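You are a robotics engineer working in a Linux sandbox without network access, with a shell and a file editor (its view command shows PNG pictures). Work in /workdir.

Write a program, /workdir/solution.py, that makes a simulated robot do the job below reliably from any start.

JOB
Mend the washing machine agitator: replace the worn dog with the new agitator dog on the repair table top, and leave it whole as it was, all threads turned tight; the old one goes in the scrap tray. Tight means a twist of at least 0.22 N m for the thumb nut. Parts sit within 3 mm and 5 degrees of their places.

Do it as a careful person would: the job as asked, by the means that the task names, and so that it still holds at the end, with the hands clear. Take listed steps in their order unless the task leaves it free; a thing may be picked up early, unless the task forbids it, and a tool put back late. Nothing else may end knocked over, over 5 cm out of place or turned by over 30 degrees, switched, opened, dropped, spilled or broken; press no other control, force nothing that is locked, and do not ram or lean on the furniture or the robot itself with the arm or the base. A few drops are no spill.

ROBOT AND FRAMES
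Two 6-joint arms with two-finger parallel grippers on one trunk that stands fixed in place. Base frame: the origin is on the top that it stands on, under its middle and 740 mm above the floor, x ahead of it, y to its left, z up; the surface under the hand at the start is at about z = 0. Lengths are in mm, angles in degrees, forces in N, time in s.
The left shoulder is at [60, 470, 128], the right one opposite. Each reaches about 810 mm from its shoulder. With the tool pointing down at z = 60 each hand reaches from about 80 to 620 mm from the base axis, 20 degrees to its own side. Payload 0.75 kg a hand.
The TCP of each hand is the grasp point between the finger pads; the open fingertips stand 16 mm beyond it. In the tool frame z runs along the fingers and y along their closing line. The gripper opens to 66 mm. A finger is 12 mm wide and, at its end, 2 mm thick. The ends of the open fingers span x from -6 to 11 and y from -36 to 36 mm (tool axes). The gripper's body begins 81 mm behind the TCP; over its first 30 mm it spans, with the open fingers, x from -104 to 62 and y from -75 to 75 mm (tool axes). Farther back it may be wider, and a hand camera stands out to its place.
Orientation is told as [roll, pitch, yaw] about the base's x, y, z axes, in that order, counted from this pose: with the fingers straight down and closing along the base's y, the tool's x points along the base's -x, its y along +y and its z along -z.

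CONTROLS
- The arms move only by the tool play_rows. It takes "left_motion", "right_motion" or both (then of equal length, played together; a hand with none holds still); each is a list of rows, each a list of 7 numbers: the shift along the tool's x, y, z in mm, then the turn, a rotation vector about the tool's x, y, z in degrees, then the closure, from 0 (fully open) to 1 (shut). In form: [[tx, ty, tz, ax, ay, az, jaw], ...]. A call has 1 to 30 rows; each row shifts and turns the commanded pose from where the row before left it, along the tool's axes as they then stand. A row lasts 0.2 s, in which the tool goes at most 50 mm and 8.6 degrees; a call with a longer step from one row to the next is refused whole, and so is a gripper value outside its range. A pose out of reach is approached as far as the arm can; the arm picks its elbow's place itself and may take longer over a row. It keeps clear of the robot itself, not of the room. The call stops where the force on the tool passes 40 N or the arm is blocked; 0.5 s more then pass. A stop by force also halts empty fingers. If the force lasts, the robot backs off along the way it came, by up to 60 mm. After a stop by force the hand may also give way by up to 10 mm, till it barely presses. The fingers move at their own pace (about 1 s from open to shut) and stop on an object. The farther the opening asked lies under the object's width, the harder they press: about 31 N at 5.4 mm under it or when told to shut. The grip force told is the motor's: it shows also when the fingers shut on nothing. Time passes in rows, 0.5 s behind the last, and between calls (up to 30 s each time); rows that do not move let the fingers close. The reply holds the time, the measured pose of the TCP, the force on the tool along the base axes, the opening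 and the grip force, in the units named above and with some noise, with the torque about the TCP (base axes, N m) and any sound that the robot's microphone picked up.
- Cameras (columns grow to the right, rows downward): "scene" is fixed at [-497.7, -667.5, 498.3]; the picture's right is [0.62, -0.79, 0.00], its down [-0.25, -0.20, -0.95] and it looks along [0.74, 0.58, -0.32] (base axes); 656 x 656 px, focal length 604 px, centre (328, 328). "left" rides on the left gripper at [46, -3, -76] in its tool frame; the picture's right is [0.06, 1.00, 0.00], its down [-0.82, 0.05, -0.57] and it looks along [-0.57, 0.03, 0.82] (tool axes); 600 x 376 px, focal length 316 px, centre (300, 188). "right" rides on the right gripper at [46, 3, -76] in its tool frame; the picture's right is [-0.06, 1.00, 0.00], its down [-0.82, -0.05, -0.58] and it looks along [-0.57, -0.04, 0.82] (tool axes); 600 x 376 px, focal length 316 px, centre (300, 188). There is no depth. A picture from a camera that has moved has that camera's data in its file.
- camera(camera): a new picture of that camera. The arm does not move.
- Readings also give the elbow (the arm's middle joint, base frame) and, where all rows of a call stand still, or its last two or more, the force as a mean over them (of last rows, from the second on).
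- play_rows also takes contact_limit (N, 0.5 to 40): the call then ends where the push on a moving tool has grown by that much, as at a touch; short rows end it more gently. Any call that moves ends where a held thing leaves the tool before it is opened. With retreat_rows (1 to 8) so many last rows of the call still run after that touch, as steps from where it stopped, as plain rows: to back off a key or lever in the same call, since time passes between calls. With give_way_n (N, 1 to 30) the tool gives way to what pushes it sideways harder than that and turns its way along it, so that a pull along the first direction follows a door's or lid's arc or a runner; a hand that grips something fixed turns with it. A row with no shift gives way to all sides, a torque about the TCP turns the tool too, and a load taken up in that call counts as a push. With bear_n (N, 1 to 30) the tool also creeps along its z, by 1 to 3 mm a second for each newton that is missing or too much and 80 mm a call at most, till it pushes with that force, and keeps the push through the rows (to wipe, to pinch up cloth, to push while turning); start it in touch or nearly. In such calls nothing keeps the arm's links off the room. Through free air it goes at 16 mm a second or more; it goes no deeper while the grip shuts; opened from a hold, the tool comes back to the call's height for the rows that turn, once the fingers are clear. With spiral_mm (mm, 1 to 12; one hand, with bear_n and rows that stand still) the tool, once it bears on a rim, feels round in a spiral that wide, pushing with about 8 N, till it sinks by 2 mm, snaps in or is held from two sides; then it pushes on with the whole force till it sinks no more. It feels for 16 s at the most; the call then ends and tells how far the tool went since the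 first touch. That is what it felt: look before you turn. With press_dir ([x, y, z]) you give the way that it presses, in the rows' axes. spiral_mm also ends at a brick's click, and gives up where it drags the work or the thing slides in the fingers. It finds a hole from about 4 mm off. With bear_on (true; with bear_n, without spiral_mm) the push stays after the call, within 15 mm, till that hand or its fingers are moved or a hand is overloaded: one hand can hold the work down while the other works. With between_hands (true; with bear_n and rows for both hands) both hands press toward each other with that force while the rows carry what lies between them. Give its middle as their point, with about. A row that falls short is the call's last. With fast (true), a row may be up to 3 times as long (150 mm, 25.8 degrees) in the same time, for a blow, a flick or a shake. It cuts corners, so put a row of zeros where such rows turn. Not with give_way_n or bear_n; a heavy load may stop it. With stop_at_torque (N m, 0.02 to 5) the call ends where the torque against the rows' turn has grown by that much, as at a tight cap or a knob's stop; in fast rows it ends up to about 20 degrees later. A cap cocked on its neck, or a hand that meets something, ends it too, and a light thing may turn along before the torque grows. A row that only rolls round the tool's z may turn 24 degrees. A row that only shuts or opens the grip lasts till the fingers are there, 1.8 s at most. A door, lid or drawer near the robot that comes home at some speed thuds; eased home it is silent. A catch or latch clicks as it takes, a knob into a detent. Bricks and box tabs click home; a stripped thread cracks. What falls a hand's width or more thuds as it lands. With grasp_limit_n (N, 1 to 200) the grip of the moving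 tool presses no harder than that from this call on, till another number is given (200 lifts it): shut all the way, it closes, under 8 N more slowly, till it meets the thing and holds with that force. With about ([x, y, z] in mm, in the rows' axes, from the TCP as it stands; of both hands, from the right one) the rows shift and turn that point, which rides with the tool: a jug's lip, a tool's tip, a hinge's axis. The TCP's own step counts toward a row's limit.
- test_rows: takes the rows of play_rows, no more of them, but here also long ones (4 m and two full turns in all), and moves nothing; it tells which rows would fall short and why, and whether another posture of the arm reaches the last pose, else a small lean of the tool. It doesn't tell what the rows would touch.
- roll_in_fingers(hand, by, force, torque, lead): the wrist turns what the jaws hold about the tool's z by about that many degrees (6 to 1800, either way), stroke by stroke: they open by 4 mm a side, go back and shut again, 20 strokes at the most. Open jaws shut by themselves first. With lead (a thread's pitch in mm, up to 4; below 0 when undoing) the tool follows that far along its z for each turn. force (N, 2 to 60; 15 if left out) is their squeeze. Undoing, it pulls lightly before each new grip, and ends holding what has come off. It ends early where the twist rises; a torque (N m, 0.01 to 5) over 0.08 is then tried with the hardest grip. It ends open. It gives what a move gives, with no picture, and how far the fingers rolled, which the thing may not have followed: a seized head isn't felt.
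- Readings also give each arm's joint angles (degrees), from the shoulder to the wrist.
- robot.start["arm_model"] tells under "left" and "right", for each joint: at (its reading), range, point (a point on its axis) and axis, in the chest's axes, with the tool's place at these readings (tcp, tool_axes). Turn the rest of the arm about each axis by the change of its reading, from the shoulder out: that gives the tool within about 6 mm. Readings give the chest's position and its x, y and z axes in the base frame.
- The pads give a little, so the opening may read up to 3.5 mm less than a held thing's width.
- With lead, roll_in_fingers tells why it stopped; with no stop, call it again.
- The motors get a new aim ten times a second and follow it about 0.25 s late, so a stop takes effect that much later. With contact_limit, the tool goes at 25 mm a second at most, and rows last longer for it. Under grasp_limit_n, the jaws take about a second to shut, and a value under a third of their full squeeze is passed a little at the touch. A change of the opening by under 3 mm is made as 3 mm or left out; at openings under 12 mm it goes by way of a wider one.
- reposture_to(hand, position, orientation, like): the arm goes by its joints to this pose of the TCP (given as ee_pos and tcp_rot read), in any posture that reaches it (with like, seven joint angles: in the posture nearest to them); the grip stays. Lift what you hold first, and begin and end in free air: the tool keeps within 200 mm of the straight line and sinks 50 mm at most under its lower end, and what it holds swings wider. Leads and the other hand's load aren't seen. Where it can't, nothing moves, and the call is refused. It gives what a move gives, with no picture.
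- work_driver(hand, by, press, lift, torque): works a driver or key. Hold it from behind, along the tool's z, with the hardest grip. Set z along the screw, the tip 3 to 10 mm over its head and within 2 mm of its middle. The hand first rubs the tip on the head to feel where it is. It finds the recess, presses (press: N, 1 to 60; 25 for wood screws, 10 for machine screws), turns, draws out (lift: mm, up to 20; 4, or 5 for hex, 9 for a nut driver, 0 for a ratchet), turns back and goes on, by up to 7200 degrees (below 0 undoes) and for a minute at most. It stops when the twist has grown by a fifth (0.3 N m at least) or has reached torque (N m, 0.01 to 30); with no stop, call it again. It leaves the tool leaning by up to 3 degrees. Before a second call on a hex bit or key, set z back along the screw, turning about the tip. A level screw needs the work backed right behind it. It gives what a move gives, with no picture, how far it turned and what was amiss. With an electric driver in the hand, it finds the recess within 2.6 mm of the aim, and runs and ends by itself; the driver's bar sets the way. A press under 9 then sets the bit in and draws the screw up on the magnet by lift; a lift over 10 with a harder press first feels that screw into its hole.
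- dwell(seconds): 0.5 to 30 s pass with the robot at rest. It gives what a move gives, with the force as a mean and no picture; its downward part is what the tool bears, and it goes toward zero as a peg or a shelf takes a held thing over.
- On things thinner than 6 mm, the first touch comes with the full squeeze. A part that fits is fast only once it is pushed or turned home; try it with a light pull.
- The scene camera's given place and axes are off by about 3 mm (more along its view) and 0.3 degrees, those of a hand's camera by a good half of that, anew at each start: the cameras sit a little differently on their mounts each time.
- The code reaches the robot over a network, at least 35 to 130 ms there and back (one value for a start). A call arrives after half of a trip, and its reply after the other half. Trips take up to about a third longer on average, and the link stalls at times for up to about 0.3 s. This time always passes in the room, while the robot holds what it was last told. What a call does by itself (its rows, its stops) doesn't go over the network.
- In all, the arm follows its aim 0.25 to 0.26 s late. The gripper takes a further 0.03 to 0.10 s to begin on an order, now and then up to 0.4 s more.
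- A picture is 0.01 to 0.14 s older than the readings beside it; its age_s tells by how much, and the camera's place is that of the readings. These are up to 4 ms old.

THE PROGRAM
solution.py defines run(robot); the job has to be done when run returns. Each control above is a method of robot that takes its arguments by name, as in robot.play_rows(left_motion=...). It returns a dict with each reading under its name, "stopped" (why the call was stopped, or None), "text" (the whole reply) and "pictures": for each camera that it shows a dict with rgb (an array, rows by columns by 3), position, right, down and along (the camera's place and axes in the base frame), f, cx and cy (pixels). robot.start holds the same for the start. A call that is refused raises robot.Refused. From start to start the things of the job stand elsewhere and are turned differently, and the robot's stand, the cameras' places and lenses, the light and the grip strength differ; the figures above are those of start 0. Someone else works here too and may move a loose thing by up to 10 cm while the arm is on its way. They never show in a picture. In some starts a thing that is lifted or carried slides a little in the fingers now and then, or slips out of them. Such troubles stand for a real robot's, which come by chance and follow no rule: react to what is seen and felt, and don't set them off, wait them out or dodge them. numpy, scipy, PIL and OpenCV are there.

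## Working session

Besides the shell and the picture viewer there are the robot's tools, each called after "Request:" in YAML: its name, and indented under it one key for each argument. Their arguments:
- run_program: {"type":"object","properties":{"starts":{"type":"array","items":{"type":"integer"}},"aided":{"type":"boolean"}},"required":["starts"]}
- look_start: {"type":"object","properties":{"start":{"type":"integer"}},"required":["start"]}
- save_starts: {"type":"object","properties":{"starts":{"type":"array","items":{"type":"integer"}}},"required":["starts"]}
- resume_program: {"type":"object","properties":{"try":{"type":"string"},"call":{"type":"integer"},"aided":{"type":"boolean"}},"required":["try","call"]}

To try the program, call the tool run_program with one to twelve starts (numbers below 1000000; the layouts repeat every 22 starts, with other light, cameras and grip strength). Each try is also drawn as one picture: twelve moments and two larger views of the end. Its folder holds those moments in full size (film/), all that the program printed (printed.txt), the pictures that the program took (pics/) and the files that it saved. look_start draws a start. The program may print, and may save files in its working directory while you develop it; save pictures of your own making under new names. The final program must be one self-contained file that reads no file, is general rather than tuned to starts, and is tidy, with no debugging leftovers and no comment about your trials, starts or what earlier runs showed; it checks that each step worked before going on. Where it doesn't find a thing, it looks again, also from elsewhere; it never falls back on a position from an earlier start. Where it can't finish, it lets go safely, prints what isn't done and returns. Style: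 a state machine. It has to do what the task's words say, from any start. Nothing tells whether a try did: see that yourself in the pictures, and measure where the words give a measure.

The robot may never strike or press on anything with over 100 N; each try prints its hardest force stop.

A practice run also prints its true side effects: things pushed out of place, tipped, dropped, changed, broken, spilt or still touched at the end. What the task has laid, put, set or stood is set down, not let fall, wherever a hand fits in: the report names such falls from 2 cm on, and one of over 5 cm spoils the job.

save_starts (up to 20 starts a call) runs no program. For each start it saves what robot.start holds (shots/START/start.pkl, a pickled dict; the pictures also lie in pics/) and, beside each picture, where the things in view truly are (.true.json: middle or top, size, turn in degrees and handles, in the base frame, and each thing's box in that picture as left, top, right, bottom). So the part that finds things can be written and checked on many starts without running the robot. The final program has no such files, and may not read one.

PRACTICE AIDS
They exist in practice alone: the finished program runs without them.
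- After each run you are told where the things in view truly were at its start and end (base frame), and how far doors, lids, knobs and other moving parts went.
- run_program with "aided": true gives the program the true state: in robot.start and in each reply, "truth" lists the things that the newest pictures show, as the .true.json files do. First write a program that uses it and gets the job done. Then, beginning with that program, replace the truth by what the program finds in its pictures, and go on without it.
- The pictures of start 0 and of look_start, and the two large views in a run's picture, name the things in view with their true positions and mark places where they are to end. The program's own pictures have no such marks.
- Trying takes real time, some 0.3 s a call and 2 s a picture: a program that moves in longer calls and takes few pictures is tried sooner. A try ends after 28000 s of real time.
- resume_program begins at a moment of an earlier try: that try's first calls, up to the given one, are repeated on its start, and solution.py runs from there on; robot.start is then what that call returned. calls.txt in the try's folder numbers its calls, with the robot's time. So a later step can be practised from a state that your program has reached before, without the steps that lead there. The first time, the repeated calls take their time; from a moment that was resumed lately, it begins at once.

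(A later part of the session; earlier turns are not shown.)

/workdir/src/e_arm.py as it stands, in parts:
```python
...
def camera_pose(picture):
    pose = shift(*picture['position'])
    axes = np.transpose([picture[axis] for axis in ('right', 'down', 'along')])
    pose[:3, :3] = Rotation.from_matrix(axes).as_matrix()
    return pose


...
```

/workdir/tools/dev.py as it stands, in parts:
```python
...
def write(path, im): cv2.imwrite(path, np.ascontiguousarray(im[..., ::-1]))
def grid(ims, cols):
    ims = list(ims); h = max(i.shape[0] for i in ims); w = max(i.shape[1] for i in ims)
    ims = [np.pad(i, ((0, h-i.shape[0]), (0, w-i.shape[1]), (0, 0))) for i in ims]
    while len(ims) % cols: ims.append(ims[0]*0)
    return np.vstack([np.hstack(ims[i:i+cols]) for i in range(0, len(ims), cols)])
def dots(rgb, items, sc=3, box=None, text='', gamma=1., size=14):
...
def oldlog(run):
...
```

```bash
cd /workdir && cat tools/e11.py tools/e12.py tools/e13.py; cat tmp/geo.py | head -60; ls runs/016_start0 runs/017_start0 | head -30
```

```text
def run(robot):
    rng = np.random.default_rng(1); D = []
    H = {s: Hand(robot, s) for s in ('left', 'right')}
    C = {s: pose(H[s].read[:3, 3], rpy(0, 0, 0)) for s in H}
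    def rec(r, n): D.append(dict(n=n, C={s: C[s].copy() for s in H}, r={k: v for k, v in r.items() if k not in ('pictures', 'truth')}))
    rec(robot.start, 0)
    for it in range(170):
        big = it % 6 == 0; G = {}
        for s in H:
            sg = 1 if s == 'right' else -1
            if big:
                b = np.radians(rng.uniform(0, 50)); rad = rng.uniform(230, 430)
                p = np.array([60+rad*np.cos(b), sg*(-470+rad*np.sin(b)), rng.uniform(290, 330)])
                G[s] = pose(p, rpy(rng.uniform(-12, 12), rng.uniform(-12, 5), sg*np.degrees(b)+rng.uniform(-70, 70)))
            else:
                a = np.exp(rng.uniform(np.log(0.3), np.log(8)))
                G[s] = pose(C[s][:3, 3]+rng.normal(0, a, 3), rot(rng.normal(0, a/5, 3))@C[s][:3, :3])
        n = max(int(np.ceil(max(np.linalg.norm(G[s][:3, 3]-C[s][:3, 3])/25, np.linalg.norm(rotvec(G[s][:3, :3]@C[s][:3, :3].T))/7))) for s in H)
        hold = int(rng.choice([0, 2, 5])); M = {}
        for s in H:
            A = C[s].copy(); rv = rotvec(G[s][:3, :3]@A[:3, :3].T); rows = []
            for t in np.arange(1, n+1)/n:
                N = pose(A[:3, 3]+t*(G[s][:3, 3]-A[:3, 3]), rot(rv*t)@A[:3, :3]); d = inv(C[s])@N; C[s] = N
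                rows.append([*map(float, d[:3, 3]), *map(float, rotvec(d[:3, :3])), 0.])
            M[s+'_motion'] = (rows+[[0.]*7]*hold)[:30]
        r = robot.play_rows(**M); rec(r, (n, hold))
        if r['stopped'] or 'reach' in r['text']: log(it, r['text']); break
        if it % 17 == 3: rec(robot.dwell(seconds=5), (0, 25))
    pickle.dump(dict(D=D, model=robot.start['arm_model']), open('D.pkl', 'wb'))
def main(robot):
    h = Arm(robot, 'right', OFF); A = np.array([202.6, -98.8, 0.])
    u = lambda a: np.array([np.cos(np.radians(a)), np.sin(np.radians(a)), 0])
    h.swing(down(A+[0, 0, 240], -11))
    yaw = 169.; D = A+28*u(yaw)
    at = lambda z, d=0: down(D+[0, 0, z]+d, yaw-180)
    h.jaw = 1-32/66
    h.go(at(165)); h.settle(at(165)); r = h.look('worn'); show(r, ['worn', 'base'])
    h.go(at(137), 8); h.settle(at(137)); h.look('worn')
    h.grip(0); h.look('held'); h.go(at(146), 3); h.settle(at(146)); r = h.look('held'); show(r, ['worn', 'base'])
    for d in [0*u(0), 0.7*u(yaw), -0.7*u(yaw), 0.7*u(yaw+90), -0.7*u(yaw+90), 1.4*u(yaw), -1.4*u(yaw), 1.4*u(yaw+90), -1.4*u(yaw+90)]:
        log('offset', d)
        h.settle(at(144.5, d))
        for z in (142, 139.5, 137, 135): 
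            h.go(at(z, d), 1.5, relax=False, learn=False)
            if h.force[2] > 6: break
        r = h.look('held'); show(r, ['worn', 'base'])
        h.go(shift(0, 0, 145-h.T[2, 3])@h.T, 3)
    h.go(at(175)); h.look('held'); h.go(at(240)); h.look('held')
    P = np.array([330, -130, 0.]); h.swing(down(P+[0, 0, 240], 0)); h.go(down(P+[0, 0, 35], 0)); h.look('held'); h.go(down(P+[0, 0, 24], 0), 3); h.grip(35)
    h.go(down(P+[0, 0, 60], 0)); r = h.look('worn table'); show(r, ['worn']); h.go(down(P+[0, 0, 240], 0))
    h.swing(at(240)); h.look('pocket'); h.go(at(165)); h.look('pocket'); h.go(at(145)); h.look('pocket'); h.go(at(145, -20*u(yaw))); h.look('pocket'); h.go(at(145, 20*u(yaw))); h.look('pocket'); h.go(at(240))
    for y in (40, 80, -60):
        h.swing(down(D+[0, 0, 240], y)); h.go(down(D-10*u(y)+[0, 0, 160], y)); h.look('pocket'); h.go(down(D+[0, 0, 240], y))
def press(h, at, zs, lim=6):
    for z in zs:
        h.go(at(z), 2, relax=False, learn=False)
        if h.force[2] > lim: break
def main(robot):
    h = Arm(robot, 'right', OFF); A = np.array([214, -102.4, 0.])
    at = lambda z, d=(0, 0, 0), y=60: down(A+[0, 0, z]+d, y)
    h.jaw = 0.
    h.go(shift(0, 0, 100)@h.T); h.swing(at(260)); h.swing(down([149, -278, 260], 60))
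    h.go(down([149, -278, 130], 60)); h.look('sleeve'); h.go(down([149, -278, 100], 60), 8); h.settle(down([149, -278, 100], 60), 0.8, 3); h.grip(0); h.look('held')
    h.go(down([149, -278, 325], 60)); h.swing(at(325)); h.settle(at(325), 0.8, 3); h.look('held')
    h.go(at(260), 10); h.settle(at(260), 0.6, 3); r = h.look('held'); show(r, ['sleeve', 'base'])
    for d in [(0, 3.5, 0), (-2.5, 0, 0), (0, 0, 0)]:
        log('offset', d)
        h.go(at(238, d), 10); h.settle(at(238, d), 0.6, 4)
        press(h, lambda z: at(z, d), [232, 226, 220, 214, 210, 206, 202, 190, 175, 165, 161, 158]); r = h.look('held'); show(r, ['sleeve', 'base'])
        if h.T[2, 3] < 165: break
    h.grip(66); h.go(at(235)); r = h.look('sleeve on'); show(r, ['sleeve', 'base']); A[:2] = truth(r, 'agitator base')['centre'][:2]
    h.go(at(260)); P = lambda z: down([319, -483, z], 20)
    h.swing(P(260)); h.jaw = 1-52/66; h.go(P(55)); h.look('retainer'); h.go(P(24), 8); h.settle(P(24), 0.8, 3); h.grip(0); h.look('held')
    h.go(P(260)); h.swing(at(260)); h.settle(at(260), 0.8, 3); h.look('held')
    h.go(at(237), 8); h.settle(at(237), 0.5, 5); r = h.look('held'); show(r, ['ret', 'base'])
    press(h, at, [233, 229, 220, 212, 208, 204, 195, 185, 181, 178]); r = h.look('held'); show(r, ['ret', 'base'])
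    h.grip(52); h.go(at(235)); r = h.look('ret on'); show(r, ['ret', 'base']); A[:2] = truth(r, 'agitator base')['centre'][:2]
    h.go(at(260)); P = lambda z: down([301, -262, z], 40)
    h.swing(P(260)); h.jaw = 1-46/66; h.go(P(50)); h.look('nut'); h.go(P(20), 8); h.settle(P(20), 0.6, 4); h.grip(0); h.look('held')
    h.go(P(260)); h.swing(at(260)); h.look('held')
    h.go(at(233), 8); h.settle(at(233), 0.5, 5); r = h.look('held'); show(r, ['nut', 'base'])
    press(h, at, [229, 225, 215, 208, 205, 203, 201]); r = h.look('held'); show(r, ['nut', 'base'])
exec(open('/workdir/tools/dev.py').read())
EYE={'right':twist([46.5,2.73,-76.31,-26.87,-28.56,90.22]),'left':twist([46.43,-2.81,-75.64,-28.06,-26.45,83.61])}
FLEX = np.array([0, 0, 0, -0.3, -0.28, -3.0]); OFF=np.array([1.04, 0.21, 0.28, -0.89, -1.25, -1.68])
FINGER=np.array([(6.5,0,17),(-5,0,17),(6.5,2.5,17),(-17,0,-55),(25,25,-56),(-17,60,-55),(22,60,-58)])
def view(l,off=OFF,eye=None):
    T=shift(60,470 if l['side']=='left' else -470,128)@links(l['q']+off+FLEX*weight(l['q']))[2]
    cov=[carry(T,(FINGER+[0,l['gap']/2,0])*[1,s,1]) for s in (1,-1)]
    v=View(l['pic'],T@(shift(2.8,-1.2,-5)@EYE[l['side']] if eye is None else eye),0.43,cov); v.tool=T; return v
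def tru(l,name):
    for o in l['truth'] or []:
        if o['name']==name: return upright(o['centre'][0],o['centre'][1],o['foot_top_z'][0],o['yaw'])
def box_of(v,shape,pose,pad=12):
    P,_=v.edges(shape,pose); uv=v.pixels(P,pose); return [*(uv.min(0)-pad),*(uv.max(0)+pad)]
def show(v,shape,pose,text='',size=480,gamma=0.8,every=1):
    P,_=v.edges(shape,pose); b=np.clip(box_of(v,shape,pose),0,[600,376,600,376]); sc=size/max(b[2]-b[0],b[3]-b[1])
    return dots(v.rgb,[(v.pixels(P,pose)[::every],(255,0,255))],sc,b,text,gamma)
def fit(v,shape,guess,slack=(9,9,5,1,1,1),reach=6):
    g=v.grain(shape,guess)
    p,s=v.search(shape,guess,lattice(span(reach,2*g),span(reach,2*g),span(reach,3*g),[0],[0],[0]),1.2)
    return v.refine(shape,p,guess,slack)
def adjust(build, P0, obs, sigma=1.0, windows=(3,2.5,2,2,1.5,1.5,1.5,1.5), slack=(9,9,3,.6,.6,3)):
    """obs: list of [view, pose, blockers]; P0: dict of parameters"""
    names=list(P0); x0=np.array([P0[k] for k in names],float); x=x0.copy(); n=len(x); E=[o[1] for o in obs]
    pr=np.diag(np.array(slack,float)**-2)
    for w in windows:
        S=build(**dict(zip(names,x))); D=[]
        for e in np.eye(n):
            for h in (1e-3,-1e-3):
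                S2=build(**dict(zip(names,x+e*h)))
                if len(S2.edges)==len(S.edges): break
            D.append((S2,h))
        H=np.eye(n)/sigma**2; b=-(x-x0)/sigma**2; keep=[]; allr=[]; Q=[]
        for o,ex in zip(obs,E):
            v,pose=o[:2]; eye=v.eye(pose); full=S.outline(eye)[:,:3]; P,N=v.edges(S,pose,o[2] if len(o)>2 else ())
            idx=np.array([np.abs(full-p).sum(1).argmin() for p in P]); uv=v.pixels(P,pose); miss,merit=v.measure(uv,N,w)
            A=((v.pixels(P,nudge(pose,np.eye(6)*.01))-uv)*N).sum(2).T/.01
            B=[]
            for S2,h in D:
                f2=S2.outline(eye)[:,:3]; B.append(((v.pixels(f2[idx],pose)-uv)*N).sum(1)/h if len(f2)==len(full) else 0*miss)
            B=np.array(B).T; t=merit/(1+(miss/(w/2.5))**2)*400/max(len(P),100)
            AA=A.T@(A*t[:,None])+pr; AB=A.T@(B*t[:,None]); Ab=A.T@(t*miss)-pr@offset(pose,ex)
            H+=B.T@(B*t[:,None])-AB.T@np.linalg.solve(AA,AB); b+=B.T@(t*miss)-AB.T@np.linalg.solve(AA,Ab); keep.append((AA,AB,Ab)); allr.append(miss[merit>0]); Q.append(np.mean((merit>0)&(abs(miss)<.9)))
        dx=np.linalg.solve(H,b); x+=dx
        for o,(AA,AB,Ab) in zip(obs,keep): o[1]=nudge(o[1],np.linalg.solve(AA,Ab-AB@dx))
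    sd=np.sqrt(np.diag(inv(H)))
    print(' '.join(f'{k}={v:.2f}({s:.2f})' for k,v,s in zip(names,x,sd)),'| med',np.median(abs(np.concatenate(allr))).round(2),'q',np.round(Q,2))
    print('   offsets',np.array([offset(o[1],e) for o,e in zip(obs,E)]).mean(0))
    return build(**dict(zip(names,x)))
def gather(runs,name,shape,minq=0.45,slack=(9,9,5,1,1,3),yaws=(0,),maxn=40,maxd=330,cond=None):
    obs=[]
    for r in runs:
        for i,l in enumerate(oldlog(r+'_start0')):
            if l['gap']<10 or (cond and not cond(l)): continue
            v=view(l)
            for o in l['truth'] or []:
                if o['name']!=name: continue
                g=upright(o['centre'][0],o['centre'][1],o['foot_top_z'][0],o['yaw'])
                if norm(v.eye(g))>maxd or len(v.edges(shape,g)[0])<40: continue
                p,q,I=max((fit(v,shape,g@turn(2,y),slack,4) for y in yaws),key=lambda f:f[1])
                if q>minq and v.colour_match(shape,p[None],p)[0]>0.2: obs.append([v,p,(),f'{r}/{i}'])
runs/016_start0:
D.npy
calls.txt
film
film.png
out.txt
pics
printed.txt
solution.py

runs/017_start0:
calls.txt
film
film.png
log.pkl
out.txt
pics
printed.txt
solution.py
```

```bash
cd /workdir && cat > tmp/m.py <<'E'
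exec(open('/workdir/tools/dev.py').read())
import sys
for run in ['011_start0','012_start0','013_start0','014_start0','015_start0','016_start0','017_start0','018_start0','019_start0','020_start0','021_start0']:
    try:
        L=oldlog(run); print(run,len(L),collections.Counter(l.get('tag') for l in L))
    except Exception as e: print(run,'err',e)
E
python3 tmp/m.py
```

```text
011_start0 5 Counter({'': 5})
012_start0 7 Counter({'': 7})
013_start0 11 Counter({'': 11})
014_start0 17 Counter({'': 17})
015_start0 err [Errno 2] No such file or directory: '/workdir/runs/015_start0/log.pkl'
016_start0 err [Errno 2] No such file or directory: '/workdir/runs/016_start0/log.pkl'
017_start0 25 Counter({'held': 14, 'pocket': 8, 'worn': 2, 'worn table': 1})
018_start0 19 Counter({'held': 14, 'sleeve': 1, 'sleeve on': 1, 'retainer': 1, 'ret on': 1, 'nut': 1})
019_start0 10 Counter({'': 10})
020_start0 14 Counter({'': 14})
021_start0 40 Counter({'push': 14, 'pull': 13, 'drag': 6, 'cup': 3, 'held': 2, 'after': 2})
```

```bash
cd /workdir && cat > tmp/m.py <<'E'
exec(open('/workdir/tools/dev.py').read())
L=oldlog('017_start0'); M=oldlog('018_start0'); 
ims=[dots(l['pic']['rgb'],[],1,None,f"17/{i} {l['tag']}") for i,l in enumerate(L) if i in (0,2,3,13,14,17,18,19)]
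ims+=[dots(l['pic']['rgb'],[],1,None,f"18/{i} {l['tag']}") for i,l in enumerate(M) if i in (0,2,3,8,9,12,14,16,17,18)]
write('tmp/m.png',grid(ims,3))
E
python3 tmp/m.py
```

```text
(no output)
```

View /workdir/tmp/m.png

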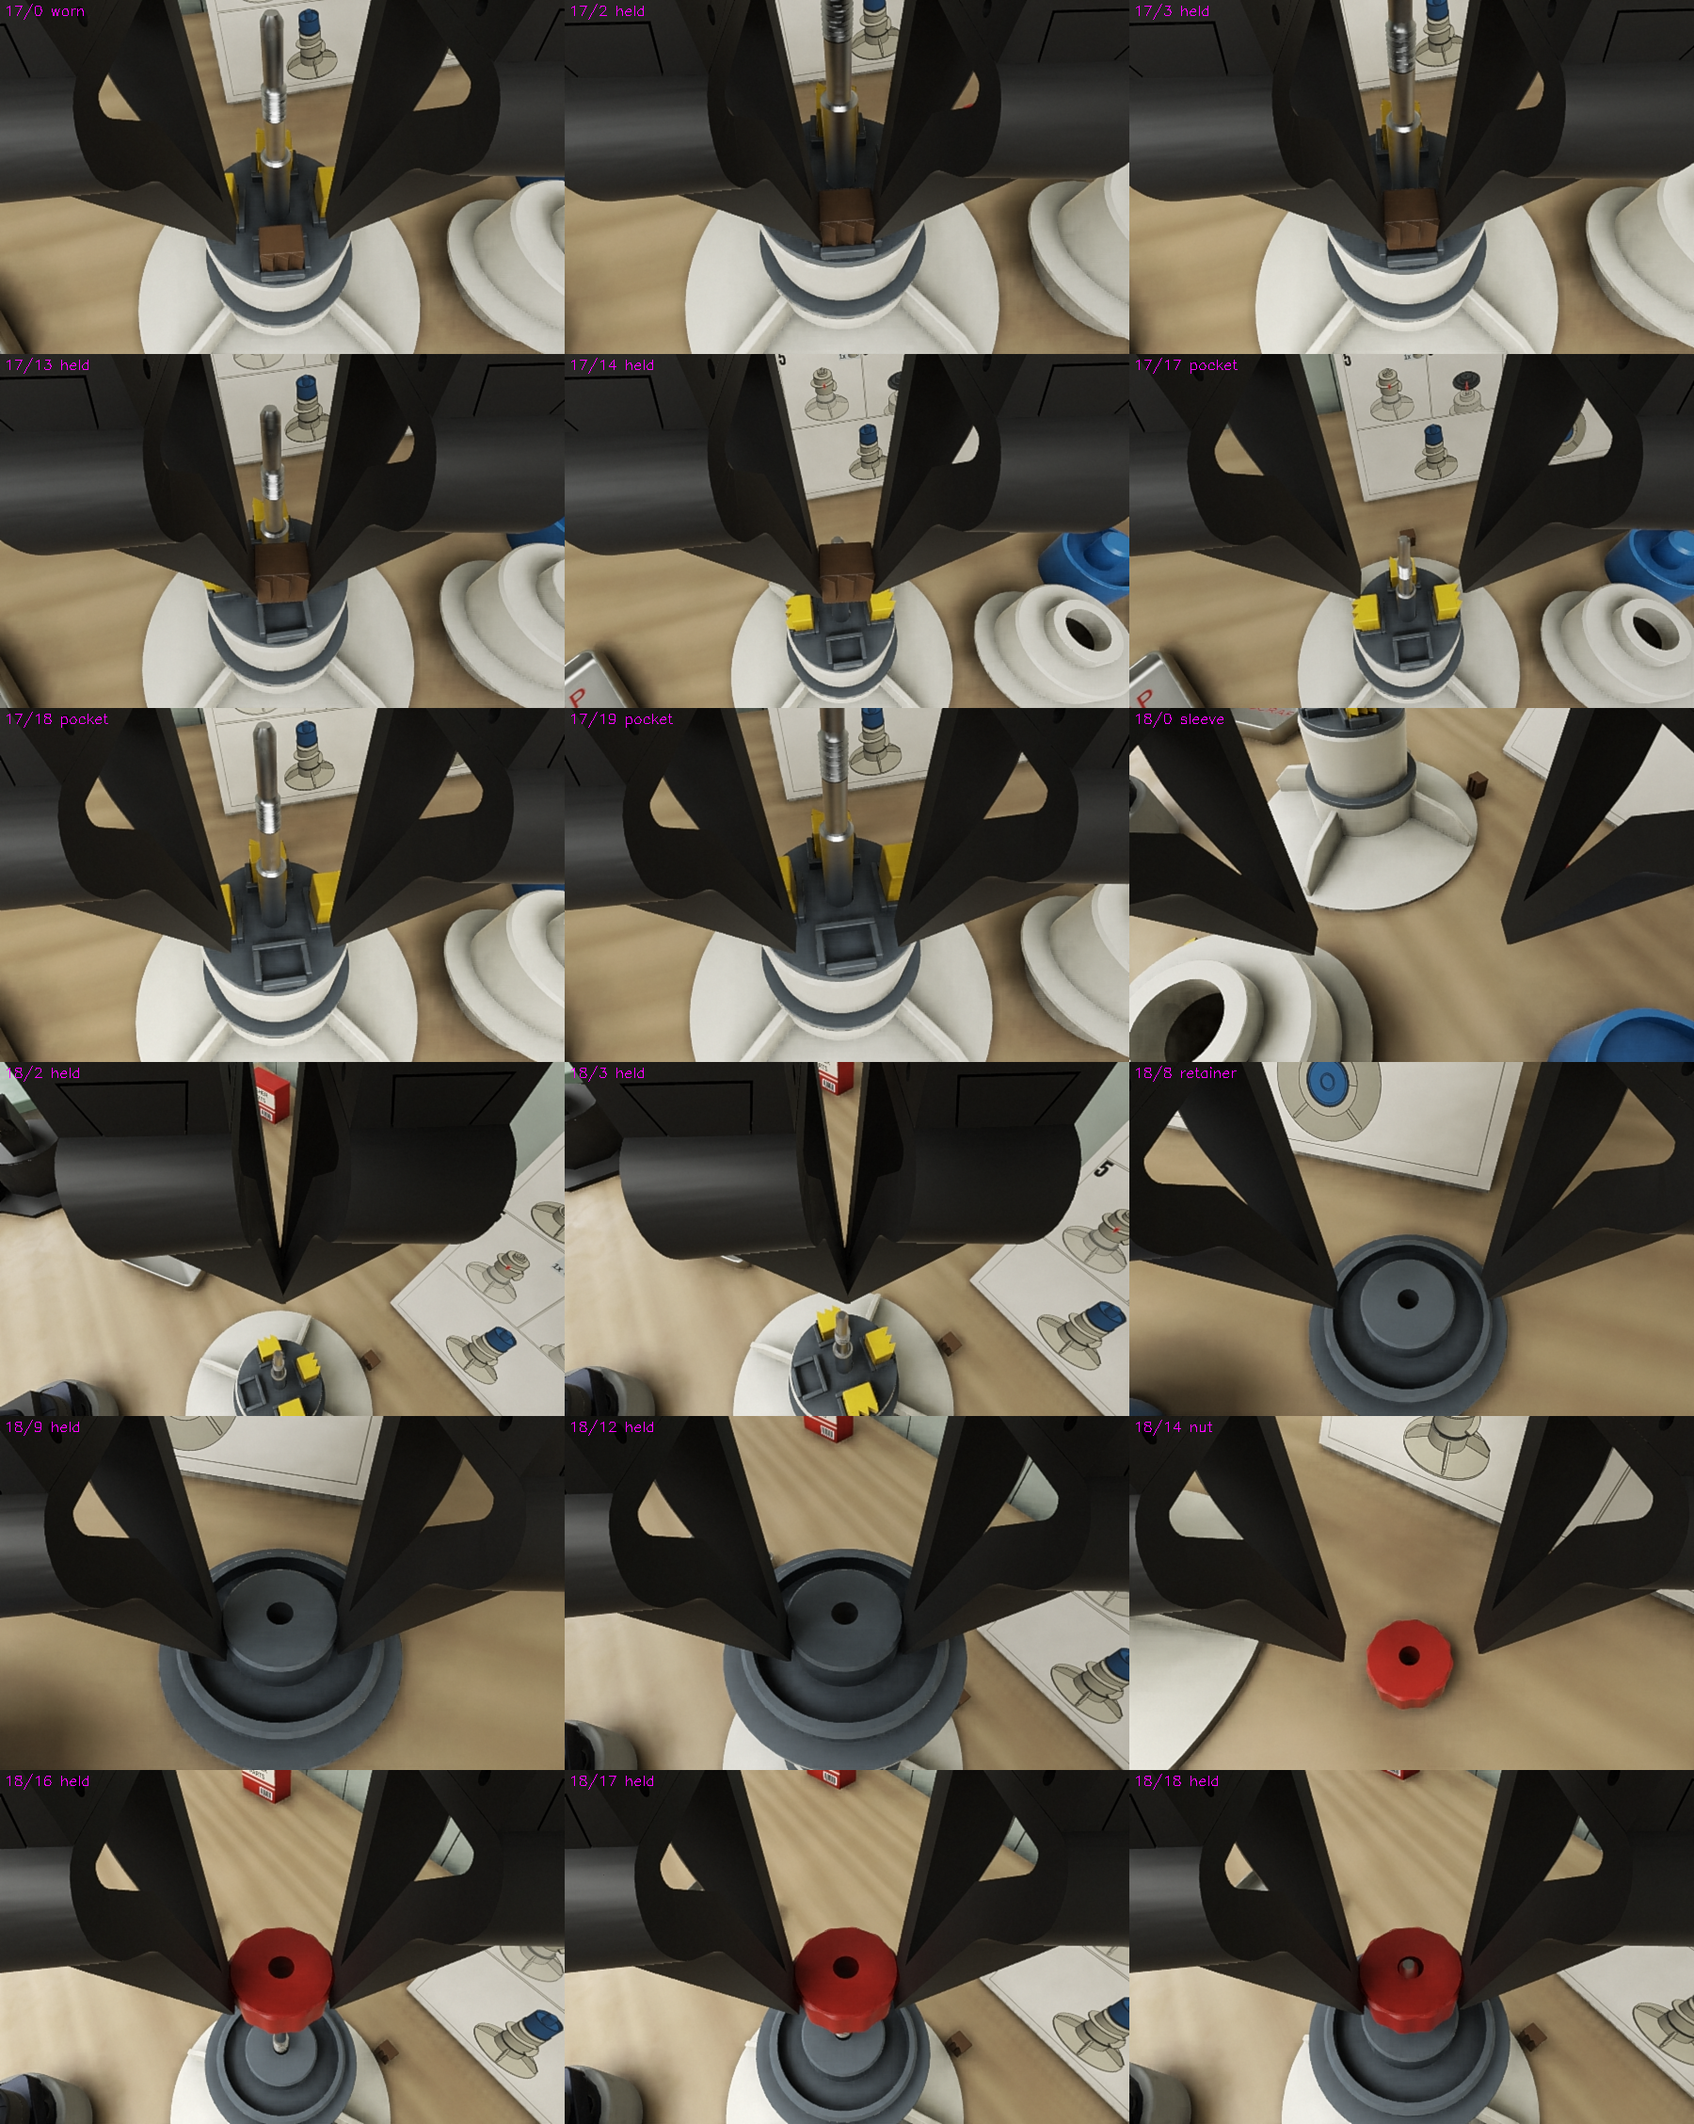

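```bash
cd /workdir && cut -c1-230 runs/020_start0/out.txt | head -44; echo; tail -32 runs/019_start0/out.txt | cut -c1-230
```

```text
t=1005.5 [ 212.9 -103.7  195.9] [-0.6  0.5 10.2] spin 58.8 F [0.7 0.9 2.1] [0.06, 0.18, 0.32] gap 32.1 30.8 
t=1006.8 [ 212.9 -103.7  195.9] [-0.6  0.5  9.9] dwell F [1.6 0.  1.3] [0.2, 0.22, 0.13] gap 32.1 31.3 
    agitator base [216.0, -105.0, 105.0] [220.0, 220.0, 210.0] -104.0 0 [0.0, 210.0]
    retainer plate [216.0, -105.0, 165.0] [90.0, 90.0, 20.0] -117.0 0 [155.0, 175.0]
    thumb nut [216.0, -105.0, 184.0] [34.0, 34.0, 18.0] 110.0 0 [175.0, 193.0]
t=1007.9 [ 212.9 -103.7  195.8] [-0.6  0.4  5.7] spin 63.3 F [-1.  -2.6  0.4] [0.22, 0.02, 0.36] gap 31.9 30.9 
t=1009.2 [ 212.9 -103.6  195.9] [-0.6  0.4  5.3] dwell F [-0.6 -2.9 -0.3] [0.41, 0.03, 0.2] gap 31.9 31.1 
    agitator base [216.0, -105.0, 105.0] [220.0, 220.0, 210.0] -104.0 0 [0.0, 210.0]
    retainer plate [216.0, -105.0, 165.0] [90.0, 90.0, 20.0] -118.0 0 [155.0, 175.0]
    thumb nut [216.0, -105.0, 184.0] [34.0, 34.0, 18.0] 105.0 0 [175.0, 193.0]
t=1010.3 [ 213.2 -103.5  195.8] [-0.6  0.3  0.7] spin 68.3 F [ 0.4 -0.2  0.2] [0.19, 0.07, 0.36] gap 31.9 31.5 
t=1011.6 [ 213.2 -103.5  195.8] [-0.6  0.3  0.3] dwell F [-0.5 -2.6  0.8] [0.36, 0.05, 0.18] gap 31.9 30.9 
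    agitator base [216.0, -105.0, 105.0] [220.0, 220.0, 210.0] -104.0 0 [0.0, 210.0]
    retainer plate [216.0, -105.0, 165.0] [90.0, 90.0, 20.0] -119.0 0 [155.0, 175.0]
    thumb nut [216.0, -105.0, 184.0] [34.0, 34.0, 18.0] 102.0 0 [175.0, 193.0]
t=1012.7 [ 213.2 -103.5  195.8] [-0.6  0.2 -4.2] spin 73.2 F [ 0.6 -0.1  0. ] [0.21, 0.02, 0.41] gap 31.9 31.0 
t=1014.0 [ 213.2 -103.5  195.8] [-0.6  0.2 -4.6] dwell F [-0.3 -0.9 -0.4] [0.39, 0.04, 0.22] gap 31.9 30.5 
    agitator base [215.0, -105.0, 105.0] [220.0, 220.0, 210.0] -105.0 0 [0.0, 210.0]
    retainer plate [215.0, -105.0, 165.0] [90.0, 90.0, 20.0] -120.0 0 [155.0, 175.0]
    thumb nut [215.0, -105.0, 184.0] [34.0, 34.0, 18.0] 98.0 0 [175.0, 193.0]
t=1015.1 [ 212.9 -103.6  195.8] [-0.7  0.3 -9.1] spin 78.1 F [ 0.9 -0.2 -0.1] [0.2, 0.01, 0.44] gap 31.9 30.5 
t=1016.4 [ 212.9 -103.6  195.8] [-0.7  0.3 -9.6] dwell F [ 0.   0.  -0.7] [0.2, 0.0, 0.21] gap 31.9 31.0 
    agitator base [215.0, -105.0, 105.0] [220.0, 220.0, 210.0] -108.0 0 [0.0, 210.0]
    retainer plate [215.0, -105.0, 165.0] [90.0, 90.0, 20.0] -124.0 0 [155.0, 175.0]
    thumb nut [215.0, -105.0, 184.0] [34.0, 34.0, 18.0] 93.0 0 [175.0, 193.0]
t=1017.5 [ 213.  -103.4  195.8] [ -0.7   0.1 -14.1] spin 83.1 F [ 0.1 -0.8 -0.3] [0.04, -0.01, 0.55] gap 31.9 31.0 
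t=1018.8 [ 213.  -103.4  195.8] [ -0.6   0.1 -14.7] dwell F [-0.4 -0.4  1.6] [-0.03, 0.0, 0.26] gap 31.9 31.3 
    agitator base [215.0, -105.0, 105.0] [220.0, 220.0, 210.0] -108.0 0 [0.0, 210.0]
    retainer plate [215.0, -105.0, 165.0] [90.0, 90.0, 20.0] -125.0 0 [155.0, 175.0]
    thumb nut [215.0, -105.0, 184.0] [34.0, 34.0, 18.0] 89.0 0 [175.0, 193.0]
t=1020.0 [ 213.  -103.3  195.8] [ -0.6   0.1 -18.8] spin 87.8 F [0.6 0.3 0.4] [0.01, 0.02, 0.46] gap 31.9 31.5 
t=1021.2 [ 213.  -103.3  195.8] [ -0.7   0.1 -19.3] dwell F [-0.5  0.3  0.8] [-0.01, -0.01, 0.23] gap 31.9 31.4 
    agitator base [215.0, -105.0, 105.0] [220.0, 220.0, 210.0] -111.0 0 [0.0, 210.0]
    retainer plate [215.0, -105.0, 165.0] [90.0, 90.0, 20.0] -128.0 0 [155.0, 175.0]
    thumb nut [215.0, -105.0, 184.0] [34.0, 34.0, 18.0] 85.0 0 [175.0, 193.0]
t=1022.4 [ 212.7 -103.4  195.8] [ -0.7   0.1 -24.2] spin 93.2 F [ 0.4 -3.1 -0.1] [0.18, -0.08, 0.38] gap 31.9 30.9 
t=1023.6 [ 212.7 -103.4  195.8] [ -0.7   0.1 -24.6] dwell F [-0.3 -2.3 -0.7] [0.24, -0.06, 0.2] gap 31.9 31.0 
    agitator base [215.0, -105.0, 105.0] [220.0, 220.0, 210.0] -115.0 0 [0.0, 210.0]
    retainer plate [215.0, -105.0, 165.0] [90.0, 90.0, 20.0] -133.0 0 [155.0, 175.0]
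    thumb nut [215.0, -105.0, 184.0] [34.0, 34.0, 18.0] 80.0 0 [175.0, 193.0]
t=1024.8 [ 212.5 -103.4  196. ] [ -0.7   0.  -29.1] spin 98.2 F [-0.4 -2.2 -0.3] [0.19, -0.11, 0.41] gap 31.9 30.4 
t=1026.1 [ 212.5 -103.4  196. ] [ -0.7   0.  -29.5] dwell F [-1.3 -2.9 -0.6] [0.21, -0.09, 0.29] gap 31.9 30.7 
    agitator base [214.0, -105.0, 105.0] [220.0, 220.0, 210.0] -119.0 0 [0.0, 210.0]
    retainer plate [214.0, -105.0, 165.0] [90.0, 90.0, 20.0] -137.0 0 [155.0, 175.0]

t=970.9 [ 214.8 -102.5  199.2] [   0.1   -0.2 -142.3] err [ 0.47 -0.26  2.22] dq [-0.1   0.1  -0.56  0.05  0.67 -0.2 ] F [-1.2 -2.1 -1.3] [0.05, 0.02, 0.04] gap 45.8 0.0 
t=972.3 [ 214.7 -102.3  197.8] [   0.1   -0.4 -142.5] settled 1 [ 0.36 -0.08  0.81 -0.37  0.24 -0.1 ] F [-0.7 -0.5 -1.5] [0.08, 0.02, 0.07] gap 45.8 0.1 
t=973.5 [ 215.7 -102.5  197.9] [   0.4   -0.3 -142.5] grip F [-0.2  0.3  0. ] [-0.34, -0.28, -0.09] gap 32.5 30.7 
t=974.3 [ 215.7 -102.5  197.9] [   0.3   -0.2 -142.5] err [ 0.   -0.    1.21] dq [-0.02 -0.11 -0.09  0.03  0.06 -0.02] F [1.6 4.4 7.4] [-0.27, 0.03, -0.02] gap 32.5 31.2 
t=980.9 [ 214.1 -101.8  196.9] [ -0.2  -0.1 -82.1] spin 151.1 F [-1.  -0.1  0.1] [0.1, 0.26, 0.12] gap 32.5 31.0 
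    agitator base [216.0, -105.0, 105.0] [220.0, 220.0, 210.0] -104.0 0 [0.0, 210.0]
    retainer plate [216.0, -105.0, 165.0] [90.0, 90.0, 20.0] -113.0 1 [155.0, 176.0]
    thumb nut [216.0, -105.0, 185.0] [34.0, 34.0, 18.0] -48.0 0 [176.0, 194.0]
t=982.0 [ 215.1 -102.7  196.7] [  0.1  -0.4 -82.5] grip F [-0.1 -1.  -0.2] [0.07, 0.05, 0.05] gap 46.4 0.0 
t=985.8 [ 214.7 -102.9  196.5] [   0.4   -0.3 -142. ] spin -149.0 F [-1.3 -0.3 -0.1] [-0.08, 0.01, -0.07] gap 46.4 0.0 
t=987.2 [ 215.  -101.9  196.3] [   0.1   -0.  -141.9] err [0.75 0.32 0.33] dq [-0.05  0.14 -0.25 -0.06  0.16 -0.15] F [ 1.4  1.5 -0.1] [-0.03, 0.03, 0.04] gap 46.4 0.0 
t=988.6 [ 214.8 -102.4  196.5] [   0.2   -0.2 -142.3] settled 1 [ 0.46 -0.18  0.52 -0.26  0.07 -0.3 ] F [0.1 0.9 0.3] [0.04, 0.04, 0.08] gap 46.4 0.2 
t=989.6 [ 214.3 -103.5  196.4] [   0.4   -0.4 -142.3] grip F [0.5 0.1 0.4] [-0.11, -0.18, 0.0] gap 32.7 31.0 
t=990.4 [ 214.4 -103.5  196.4] [   0.3   -0.3 -142.3] err [0.1  0.   1.21] dq [-0.03 -0.1  -0.1   0.03  0.06 -0.03] F [2.6 5.2 6.6] [-0.26, -0.02, 0.02] gap 32.7 31.2 
t=996.2 [ 213.7 -103.9  196.1] [-0.4  0.4 23.6] spin 45.3 F [-0.5 -1.9 -0.4] [0.26, -0.05, -0.24] gap 32.7 30.4 stopped in row 17 (right hand): the torque grew by the amount asked; the commanded pose is now the measured one
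   >> ['stopped in row 17 (right hand): the torque grew by the amount asked; the commanded pose is now the measured one']
    agitator base [216.0, -105.0, 105.0] [220.0, 220.0, 210.0] -104.0 0 [0.0, 210.0]
    retainer plate [216.0, -105.0, 165.0] [90.0, 90.0, 20.0] -114.0 0 [155.0, 175.0]
    thumb nut [216.0, -105.0, 184.0] [34.0, 34.0, 18.0] 119.0 0 [175.0, 193.0]
t=997.1 [ 213.7 -103.9  196.1] [-0.4  0.4 23.9] spin 45.0 F [ 0.6 -0.5 -0.7] [0.12, 0.04, 0.0] gap 32.7 30.4 
t=997.9 [ 213.7 -103.9  196.1] [-0.4  0.4 23.4] spin 45.5 F [-0.6 -0.9 -1.1] [0.21, 0.03, 0.28] gap 32.7 31.1 
t=998.7 [ 213.7 -103.9  196.1] [-0.4  0.4 22.3] spin 46.6 F [ 0.4 -1.7  0.3] [0.22, 0.08, 0.26] gap 32.7 31.1 
t=999.5 [ 213.7 -103.9  196. ] [-0.4  0.4 21.3] spin 47.6 F [ 0.9 -1.7  0.7] [0.32, 0.07, 0.23] gap 32.7 31.2 
t=1000.4 [ 213.7 -103.9  196.1] [-0.4  0.4 20.2] spin 48.7 F [ 0.4 -2.3  0.3] [0.31, 0.07, 0.24] gap 32.7 30.6 
t=1001.1 [ 213.7 -103.9  196.1] [-0.5  0.4 19.4] spin 49.5 F [ 0.  -0.8 -0.2] [0.29, 0.15, 0.28] gap 32.7 31.2 
t=1002.0 [ 213.5 -103.9  196.1] [-0.5  0.4 18.2] spin 50.8 F [-2.1 -3.   0.7] [0.02, -0.1, 0.17] gap 32.5 31.0 
t=1002.8 [ 213.4 -103.9  196.1] [-0.4  0.4 17.4] spin 51.6 F [-1.1 -3.6 -0.3] [0.04, -0.08, 0.29] gap 32.5 30.9 
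t=1003.6 [ 213.4 -103.9  196.1] [-0.5  0.4 16.3] spin 52.7 F [-2.1 -4.1  0.3] [0.07, -0.09, 0.22] gap 32.5 31.0 
t=1004.4 [ 213.2 -103.9  196.1] [-0.5  0.4 15.4] spin 53.6 F [-1.4 -2.8 -0.3] [0.01, -0.08, 0.21] gap 32.3 31.2 
    agitator base [216.0, -105.0, 105.0] [220.0, 220.0, 210.0] -104.0 0 [0.0, 210.0]
    retainer plate [216.0, -105.0, 165.0] [90.0, 90.0, 20.0] -117.0 0 [155.0, 175.0]
    thumb nut [216.0, -105.0, 184.0] [34.0, 34.0, 18.0] 113.0 0 [175.0, 193.0]
```

```bash
cd /workdir && cat > tmp/m.py <<'E'
exec(open('/workdir/tools/dev.py').read())
p=pickle.load(open('shots/0/start.pkl','rb'))['pictures']['scene']; C=camera_pose(p)
for uv in [(182,450),(178,420),(165,390),(100,230),(25,50)]:
    d=C[:3,:3]@[(uv[0]-p['cx'])/p['f'],(uv[1]-p['cy'])/p['f'],1]; t=-C[1,3]/d[1]; print(uv,C[:3,3]+t*d)
for uv in [(0,413),(200,550),(360,655),(186,305),(0,385),(655,400)]:
    d=C[:3,:3]@[(uv[0]-p['cx'])/p['f'],(uv[1]-p['cy'])/p['f'],1]; t=-C[2,3]/d[2]; print(uv,C[:3,3]+t*d)
E
python3 tmp/m.py; grep -v "^ *$" runs/021_start0/out.txt | cut -c1-200 | sed -n 1,60p
```

```text
(182, 450) [-3.42  0.   30.94]
(178, 420) [-5.8  0.  82.2]
(165, 390) [-23.37   0.   136.97]
(100, 230) [-94.1    0.   374.32]
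(25, 50) [-153.9    0.   568.2]
(0, 413) [-89.95 406.53  -0.  ]
(200, 550) [-111.28 -163.87    0.  ]
(360, 655) [-116.11 -407.9     0.  ]
(186, 305) [558.87 680.99  -0.  ]
(0, 385) [-32.38 531.89  -0.  ]
(655, 400) [ 700.64 -512.62    0.  ]
t=5.8 [199.9 -98.2 289. ] [-0.4 30.1 -0.2] err [ 0.85  0.77 -0.98] dq [ 0.    0.42 -0.43 -0.04  0.26  0.14] F [3.4 5.5 3.7] [-0.03, 0.04, 0.05] gap 56.0 0.1 
t=7.9 [199.2 -99.2 254.4] [ 0.1 29.9 -0.1] err [ 0.17 -0.16 -0.65] dq [-0.02 -0.16  0.31 -0.09 -0.32 -0.04] F [ 0.3  1.5 -0.2] [0.02, 0.03, 0.0] gap 56.0 0.0 
t=7.9 [199.2 -99.2 254.4] [ 0.1 29.9 -0.1] settled 0 [ 0.17 -0.16 -0.65  0.08 -0.14 -0.13] F [ 0.3  1.5 -0.2] [0.02, 0.03, 0.0] gap 56.0 0.0 
t=10.0 [199.  -99.1 230. ] [ 0.1 30.1  0.3] err [-0.04 -0.15 -0.05] dq [-0.03  0.05 -0.03  0.07  0.11 -0.26] F [-0.9 -0.9 -1.8] [0.07, -0.04, -0.03] gap 56.0 0.1 
t=10.0 [199.  -99.1 230. ] [ 0.1 30.1  0.3] settled 0 [-0.04 -0.15 -0.05  0.06  0.12  0.24] F [-0.9 -0.9 -1.8] [0.07, -0.04, -0.03] gap 56.0 0.1 
t=11.5 [199.3 -98.6 229.8] [ 0.3 30.   0.3] grip F [-3.2 -2.1 -0.9] [0.19, -0.04, -0.06] gap 27.9 31.2 
    agitator base [199.0, -100.0, 105.0] [220.0, 220.0, 210.0] -104.0 0 [0.0, 210.0]
    softener cup [199.0, -100.0, 198.0] [84.0, 84.0, 73.0] -104.0 0 [161.0, 234.0]
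t=14.4 [222.  -97.1 229.8] [ 0.2 30.6  1.1] err [-6.97  1.92 -0.21] dq [ 0.75 -0.11  0.41  0.54  0.02 -0.29] F [-4.9 -1.8 -0.6] [0.05, 0.07, -0.01] gap 27.9 31.0 
   >> ['heard: pop']
    agitator base [221.0, -98.0, 105.0] [220.0, 220.0, 210.0] -104.0 0 [0.0, 210.0]
    softener cup [222.0, -99.0, 198.0] [84.0, 84.0, 73.0] -103.0 0 [161.0, 235.0]
t=17.1 [263.3 -96.3 229.5] [-0.2 30.3  0.7] err [-5.72  2.71 -0.54] dq [0.81 0.09 0.04 0.11 0.15 0.1 ] F [-7.6 -3.5 -1.1] [0.06, 0.04, -0.05] gap 27.9 31.2 
    agitator base [263.0, -98.0, 105.0] [220.0, 220.0, 210.0] -104.0 0 [0.0, 210.0]
    softener cup [264.0, -99.0, 198.0] [84.0, 84.0, 73.0] -104.0 0 [161.0, 234.0]
t=21.3 [ 267.3 -145.   229.6] [ 0.9 29.9  0.6] err [-1.69  4.03 -0.37] dq [ 0.35 -0.02  0.07  0.45 -0.74 -0.09] F [2.9 6.5 1.5] [0.11, 0.1, 0.1] gap 27.9 30.4 
    agitator base [267.0, -146.0, 105.0] [220.0, 220.0, 210.0] -104.0 0 [0.0, 210.0]
    softener cup [267.0, -147.0, 198.0] [84.0, 84.0, 73.0] -104.0 1 [161.0, 235.0]
t=24.1 [ 268.7 -197.9  229.2] [-0.  30.2 -0. ] err [-0.32  1.15 -0.78] dq [ 0.11  0.21 -0.07  0.14 -0.01  0.13] F [4.2 5.5 1.8] [0.08, 0.05, 0.05] gap 27.9 30.9 
    agitator base [267.0, -199.0, 105.0] [220.0, 220.0, 210.0] -104.0 0 [0.0, 210.0]
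    softener cup [267.0, -200.0, 198.0] [84.0, 84.0, 73.0] -105.0 0 [161.0, 234.0]
t=27.8 [ 207.9 -154.1  230.1] [-0.3 29.2 -1.6] err [ 8.94 -5.09  0.09] dq [-1.31 -0.27  0.08 -0.79 -0.1   0.11] F [ 4.9 -0.8  2.3] [-0.1, 0.04, 0.02] gap 27.9 30.6 
    agitator base [209.0, -156.0, 105.0] [220.0, 220.0, 210.0] -104.0 0 [0.0, 210.0]
    softener cup [208.0, -155.0, 198.0] [84.0, 84.0, 73.0] -106.0 1 [161.0, 235.0]
t=30.0 [ 202.5 -104.2  230.1] [-0.8 29.9 -0.9] err [ 3.47 -5.25  0.06] dq [-0.64 -0.32  0.44 -0.41  0.47  0.06] F [-1.7 -7.1 -0.9] [-0.02, 0.04, 0.02] gap 27.9 31.7 
    agitator base [203.0, -107.0, 105.0] [220.0, 220.0, 210.0] -103.0 0 [0.0, 210.0]
    softener cup [203.0, -106.0, 198.0] [84.0, 84.0, 73.0] -105.0 1 [160.0, 235.0]
t=32.2 [ 202.3 -104.8  230.3] [-0.9 30.  -0.9] grip F [-1.4 -2.4 -1.4] [0.08, -0.04, 0.01] gap 55.9 0.0 
   >> ['heard: snap']
t=34.9 [197.1 -98.3 289.1] [ 0.  30.2  0.4] err [-1.85  0.73 -0.88] dq [ 0.24  0.02  0.2   0.09 -0.1  -0.2 ] F [-2.  -1.8 -1.4] [0.06, -0.09, 0.05] gap 55.9 0.1 
    agitator base [203.0, -107.0, 105.0] [220.0, 220.0, 210.0] -103.0 0 [0.0, 210.0]
    softener cup [203.0, -106.0, 197.0] [84.0, 84.0, 73.0] -105.0 0 [161.0, 234.0]
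t=37.4 [ 203.  -106.8  269.4] [ 0.   0.1 -0. ] err [-0.02  0.22 -0.62] dq [-0.04  0.04  0.07  0.11 -0.09  0.02] F [0.2 1.5 0.6] [-0.05, 0.06, 0.02] gap 55.9 0.0 
t=39.6 [ 203.3 -105.4  232.1] [ 0.1  0.1 -0. ] err [0.28 1.61 0.06] dq [-0.02  0.27 -0.36  0.13  0.02  0.02] F [2.3 5.2 2.1] [-0.06, 0.09, -0.03] gap 55.9 0.0 
t=42.4 [ 203.3 -107.2  231.8] [-0.4  0.1 -0. ] settled 2 [ 0.31 -0.2  -0.16 -0.39  0.11 -0.03] F [ 0.7  0.7 -0.2] [0.02, -0.08, -0.01] gap 55.9 0.1 
t=43.6 [ 202.1 -106.6  231.9] [-0.2  0.4 -0. ] grip F [2.8 3.9 1.8] [0.04, 0.15, -0.04] gap 27.9 30.6 
t=44.4 [ 202.1 -106.7  231.9] [-0.1  0.2  0.1] err [-0.91  0.29 -1.05] dq [ 0.06  0.08  0.09  0.15 -0.03 -0.01] F [2.7 8.4 3.1] [-0.36, 0.23, -0.03] gap 27.9 30.9 
    agitator base [203.0, -109.0, 105.0] [220.0, 220.0, 210.0] -103.0 0 [0.0, 210.0]
    softener cup [202.0, -108.0, 197.0] [84.0, 84.0, 73.0] -105.0 0 [161.0, 234.0]
t=45.3 [ 202.1 -106.9  231.9] [-0.1  0.2  0.1] err [-0.9   0.09 -2.05] dq [ 0.05  0.04  0.34  0.15 -0.23 -0.02] F [ -1.3  -1.6 -11.7] [0.36, -0.14, 0.03] gap 27.9 30.9 
    agitator base [202.0, -109.0, 105.0] [220.0, 220.0, 210.0] -103.0 0 [0.0, 210.0]
    softener cup [202.0, -108.0, 197.0] [84.0, 84.0, 73.0] -105.0 0 [161.0, 234.0]
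t=46.2 [ 202.1 -106.9  231.9] [-0.1  0.2  0.1] err [-0.9   0.09 -3.05] dq [ 0.05  0.03  0.55  0.15 -0.43 -0.02] F [-2.2 -1.  -9. ] [0.22, -0.03, 0.02] gap 27.9 30.7 
    agitator base [202.0, -109.0, 105.0] [220.0, 220.0, 210.0] -103.0 0 [0.0, 210.0]
    softener cup [202.0, -108.0, 197.0] [84.0, 84.0, 73.0] -105.0 0 [161.0, 234.0]
t=47.1 [ 202.1 -106.9  231.9] [-0.1  0.2  0.1] err [-0.9   0.09 -4.05] dq [ 0.05  0.02  0.75  0.15 -0.62 -0.02] F [ -2.1  -1.8 -10.2] [0.28, -0.1, 0.03] gap 27.9 30.7 
    agitator base [202.0, -109.0, 105.0] [220.0, 220.0, 210.0] -103.0 0 [0.0, 210.0]
    softener cup [202.0, -108.0, 197.0] [84.0, 84.0, 73.0] -105.0 0 [161.0, 234.0]
t=48.0 [ 202.1 -107.   231.9] [-0.2  0.2  0.1] err [-0.9  -0.01 -5.05] dq [ 0.06  0.05  0.9   0.12 -0.71 -0.01] F [ -2.5  -4.5 -13.9] [0.42, -0.17, 0.06] gap 27.9 31.2 
    agitator base [202.0, -109.0, 105.0] [220.0, 220.0, 210.0] -103.0 0 [0.0, 210.0]
    softener cup [202.0, -108.0, 197.0] [84.0, 84.0, 73.0] -105.0 0 [161.0, 234.0]
t=49.0 [ 202.6 -108.2  236.8] [-0.3  0.2 -0. ] err [-0.36 -1.17 -1.15] dq [-0.06 -0.02  0.25  0.09  0.11 -0.01] F [-2.1 -0.9 -3.4] [0.04, 0.04, 0.02] gap 27.9 31.1 
   >> ['heard: pop']
    agitator base [202.0, -110.0, 105.0] [220.0, 220.0, 210.0] -103.0 0 [0.0, 210.0]
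    softener cup [203.0, -109.0, 202.0] [84.0, 84.0, 73.0] -105.0 0 [166.0, 239.0]
t=49.9 [ 202.4 -108.   237.4] [-0.3  0.1  0.1] err [-0.57 -0.97 -1.65] dq [ 0.03 -0.03  0.35 -0.01 -0.02 -0.03] F [-3.5 -6.7 -2.9] [0.05, 0.05, 0.09] gap 27.9 30.9 
    agitator base [202.0, -110.0, 105.0] [220.0, 220.0, 210.0] -103.0 0 [0.0, 210.0]
    softener cup [203.0, -109.0, 203.0] [84.0, 84.0, 73.0] -105.0 0 [166.0, 239.0]
t=50.8 [ 202.4 -107.9  237.3] [-0.4  0.1  0.1] err [-0.57 -0.87 -2.65] dq [ 0.05  0.04  0.45 -0.04 -0.1  -0.01] F [-2.5 -4.9 -3.1] [-0.01, -0.05, 0.05] gap 27.9 30.7 
    agitator base [202.0, -110.0, 105.0] [220.0, 220.0, 210.0] -103.0 0 [0.0, 210.0]
```

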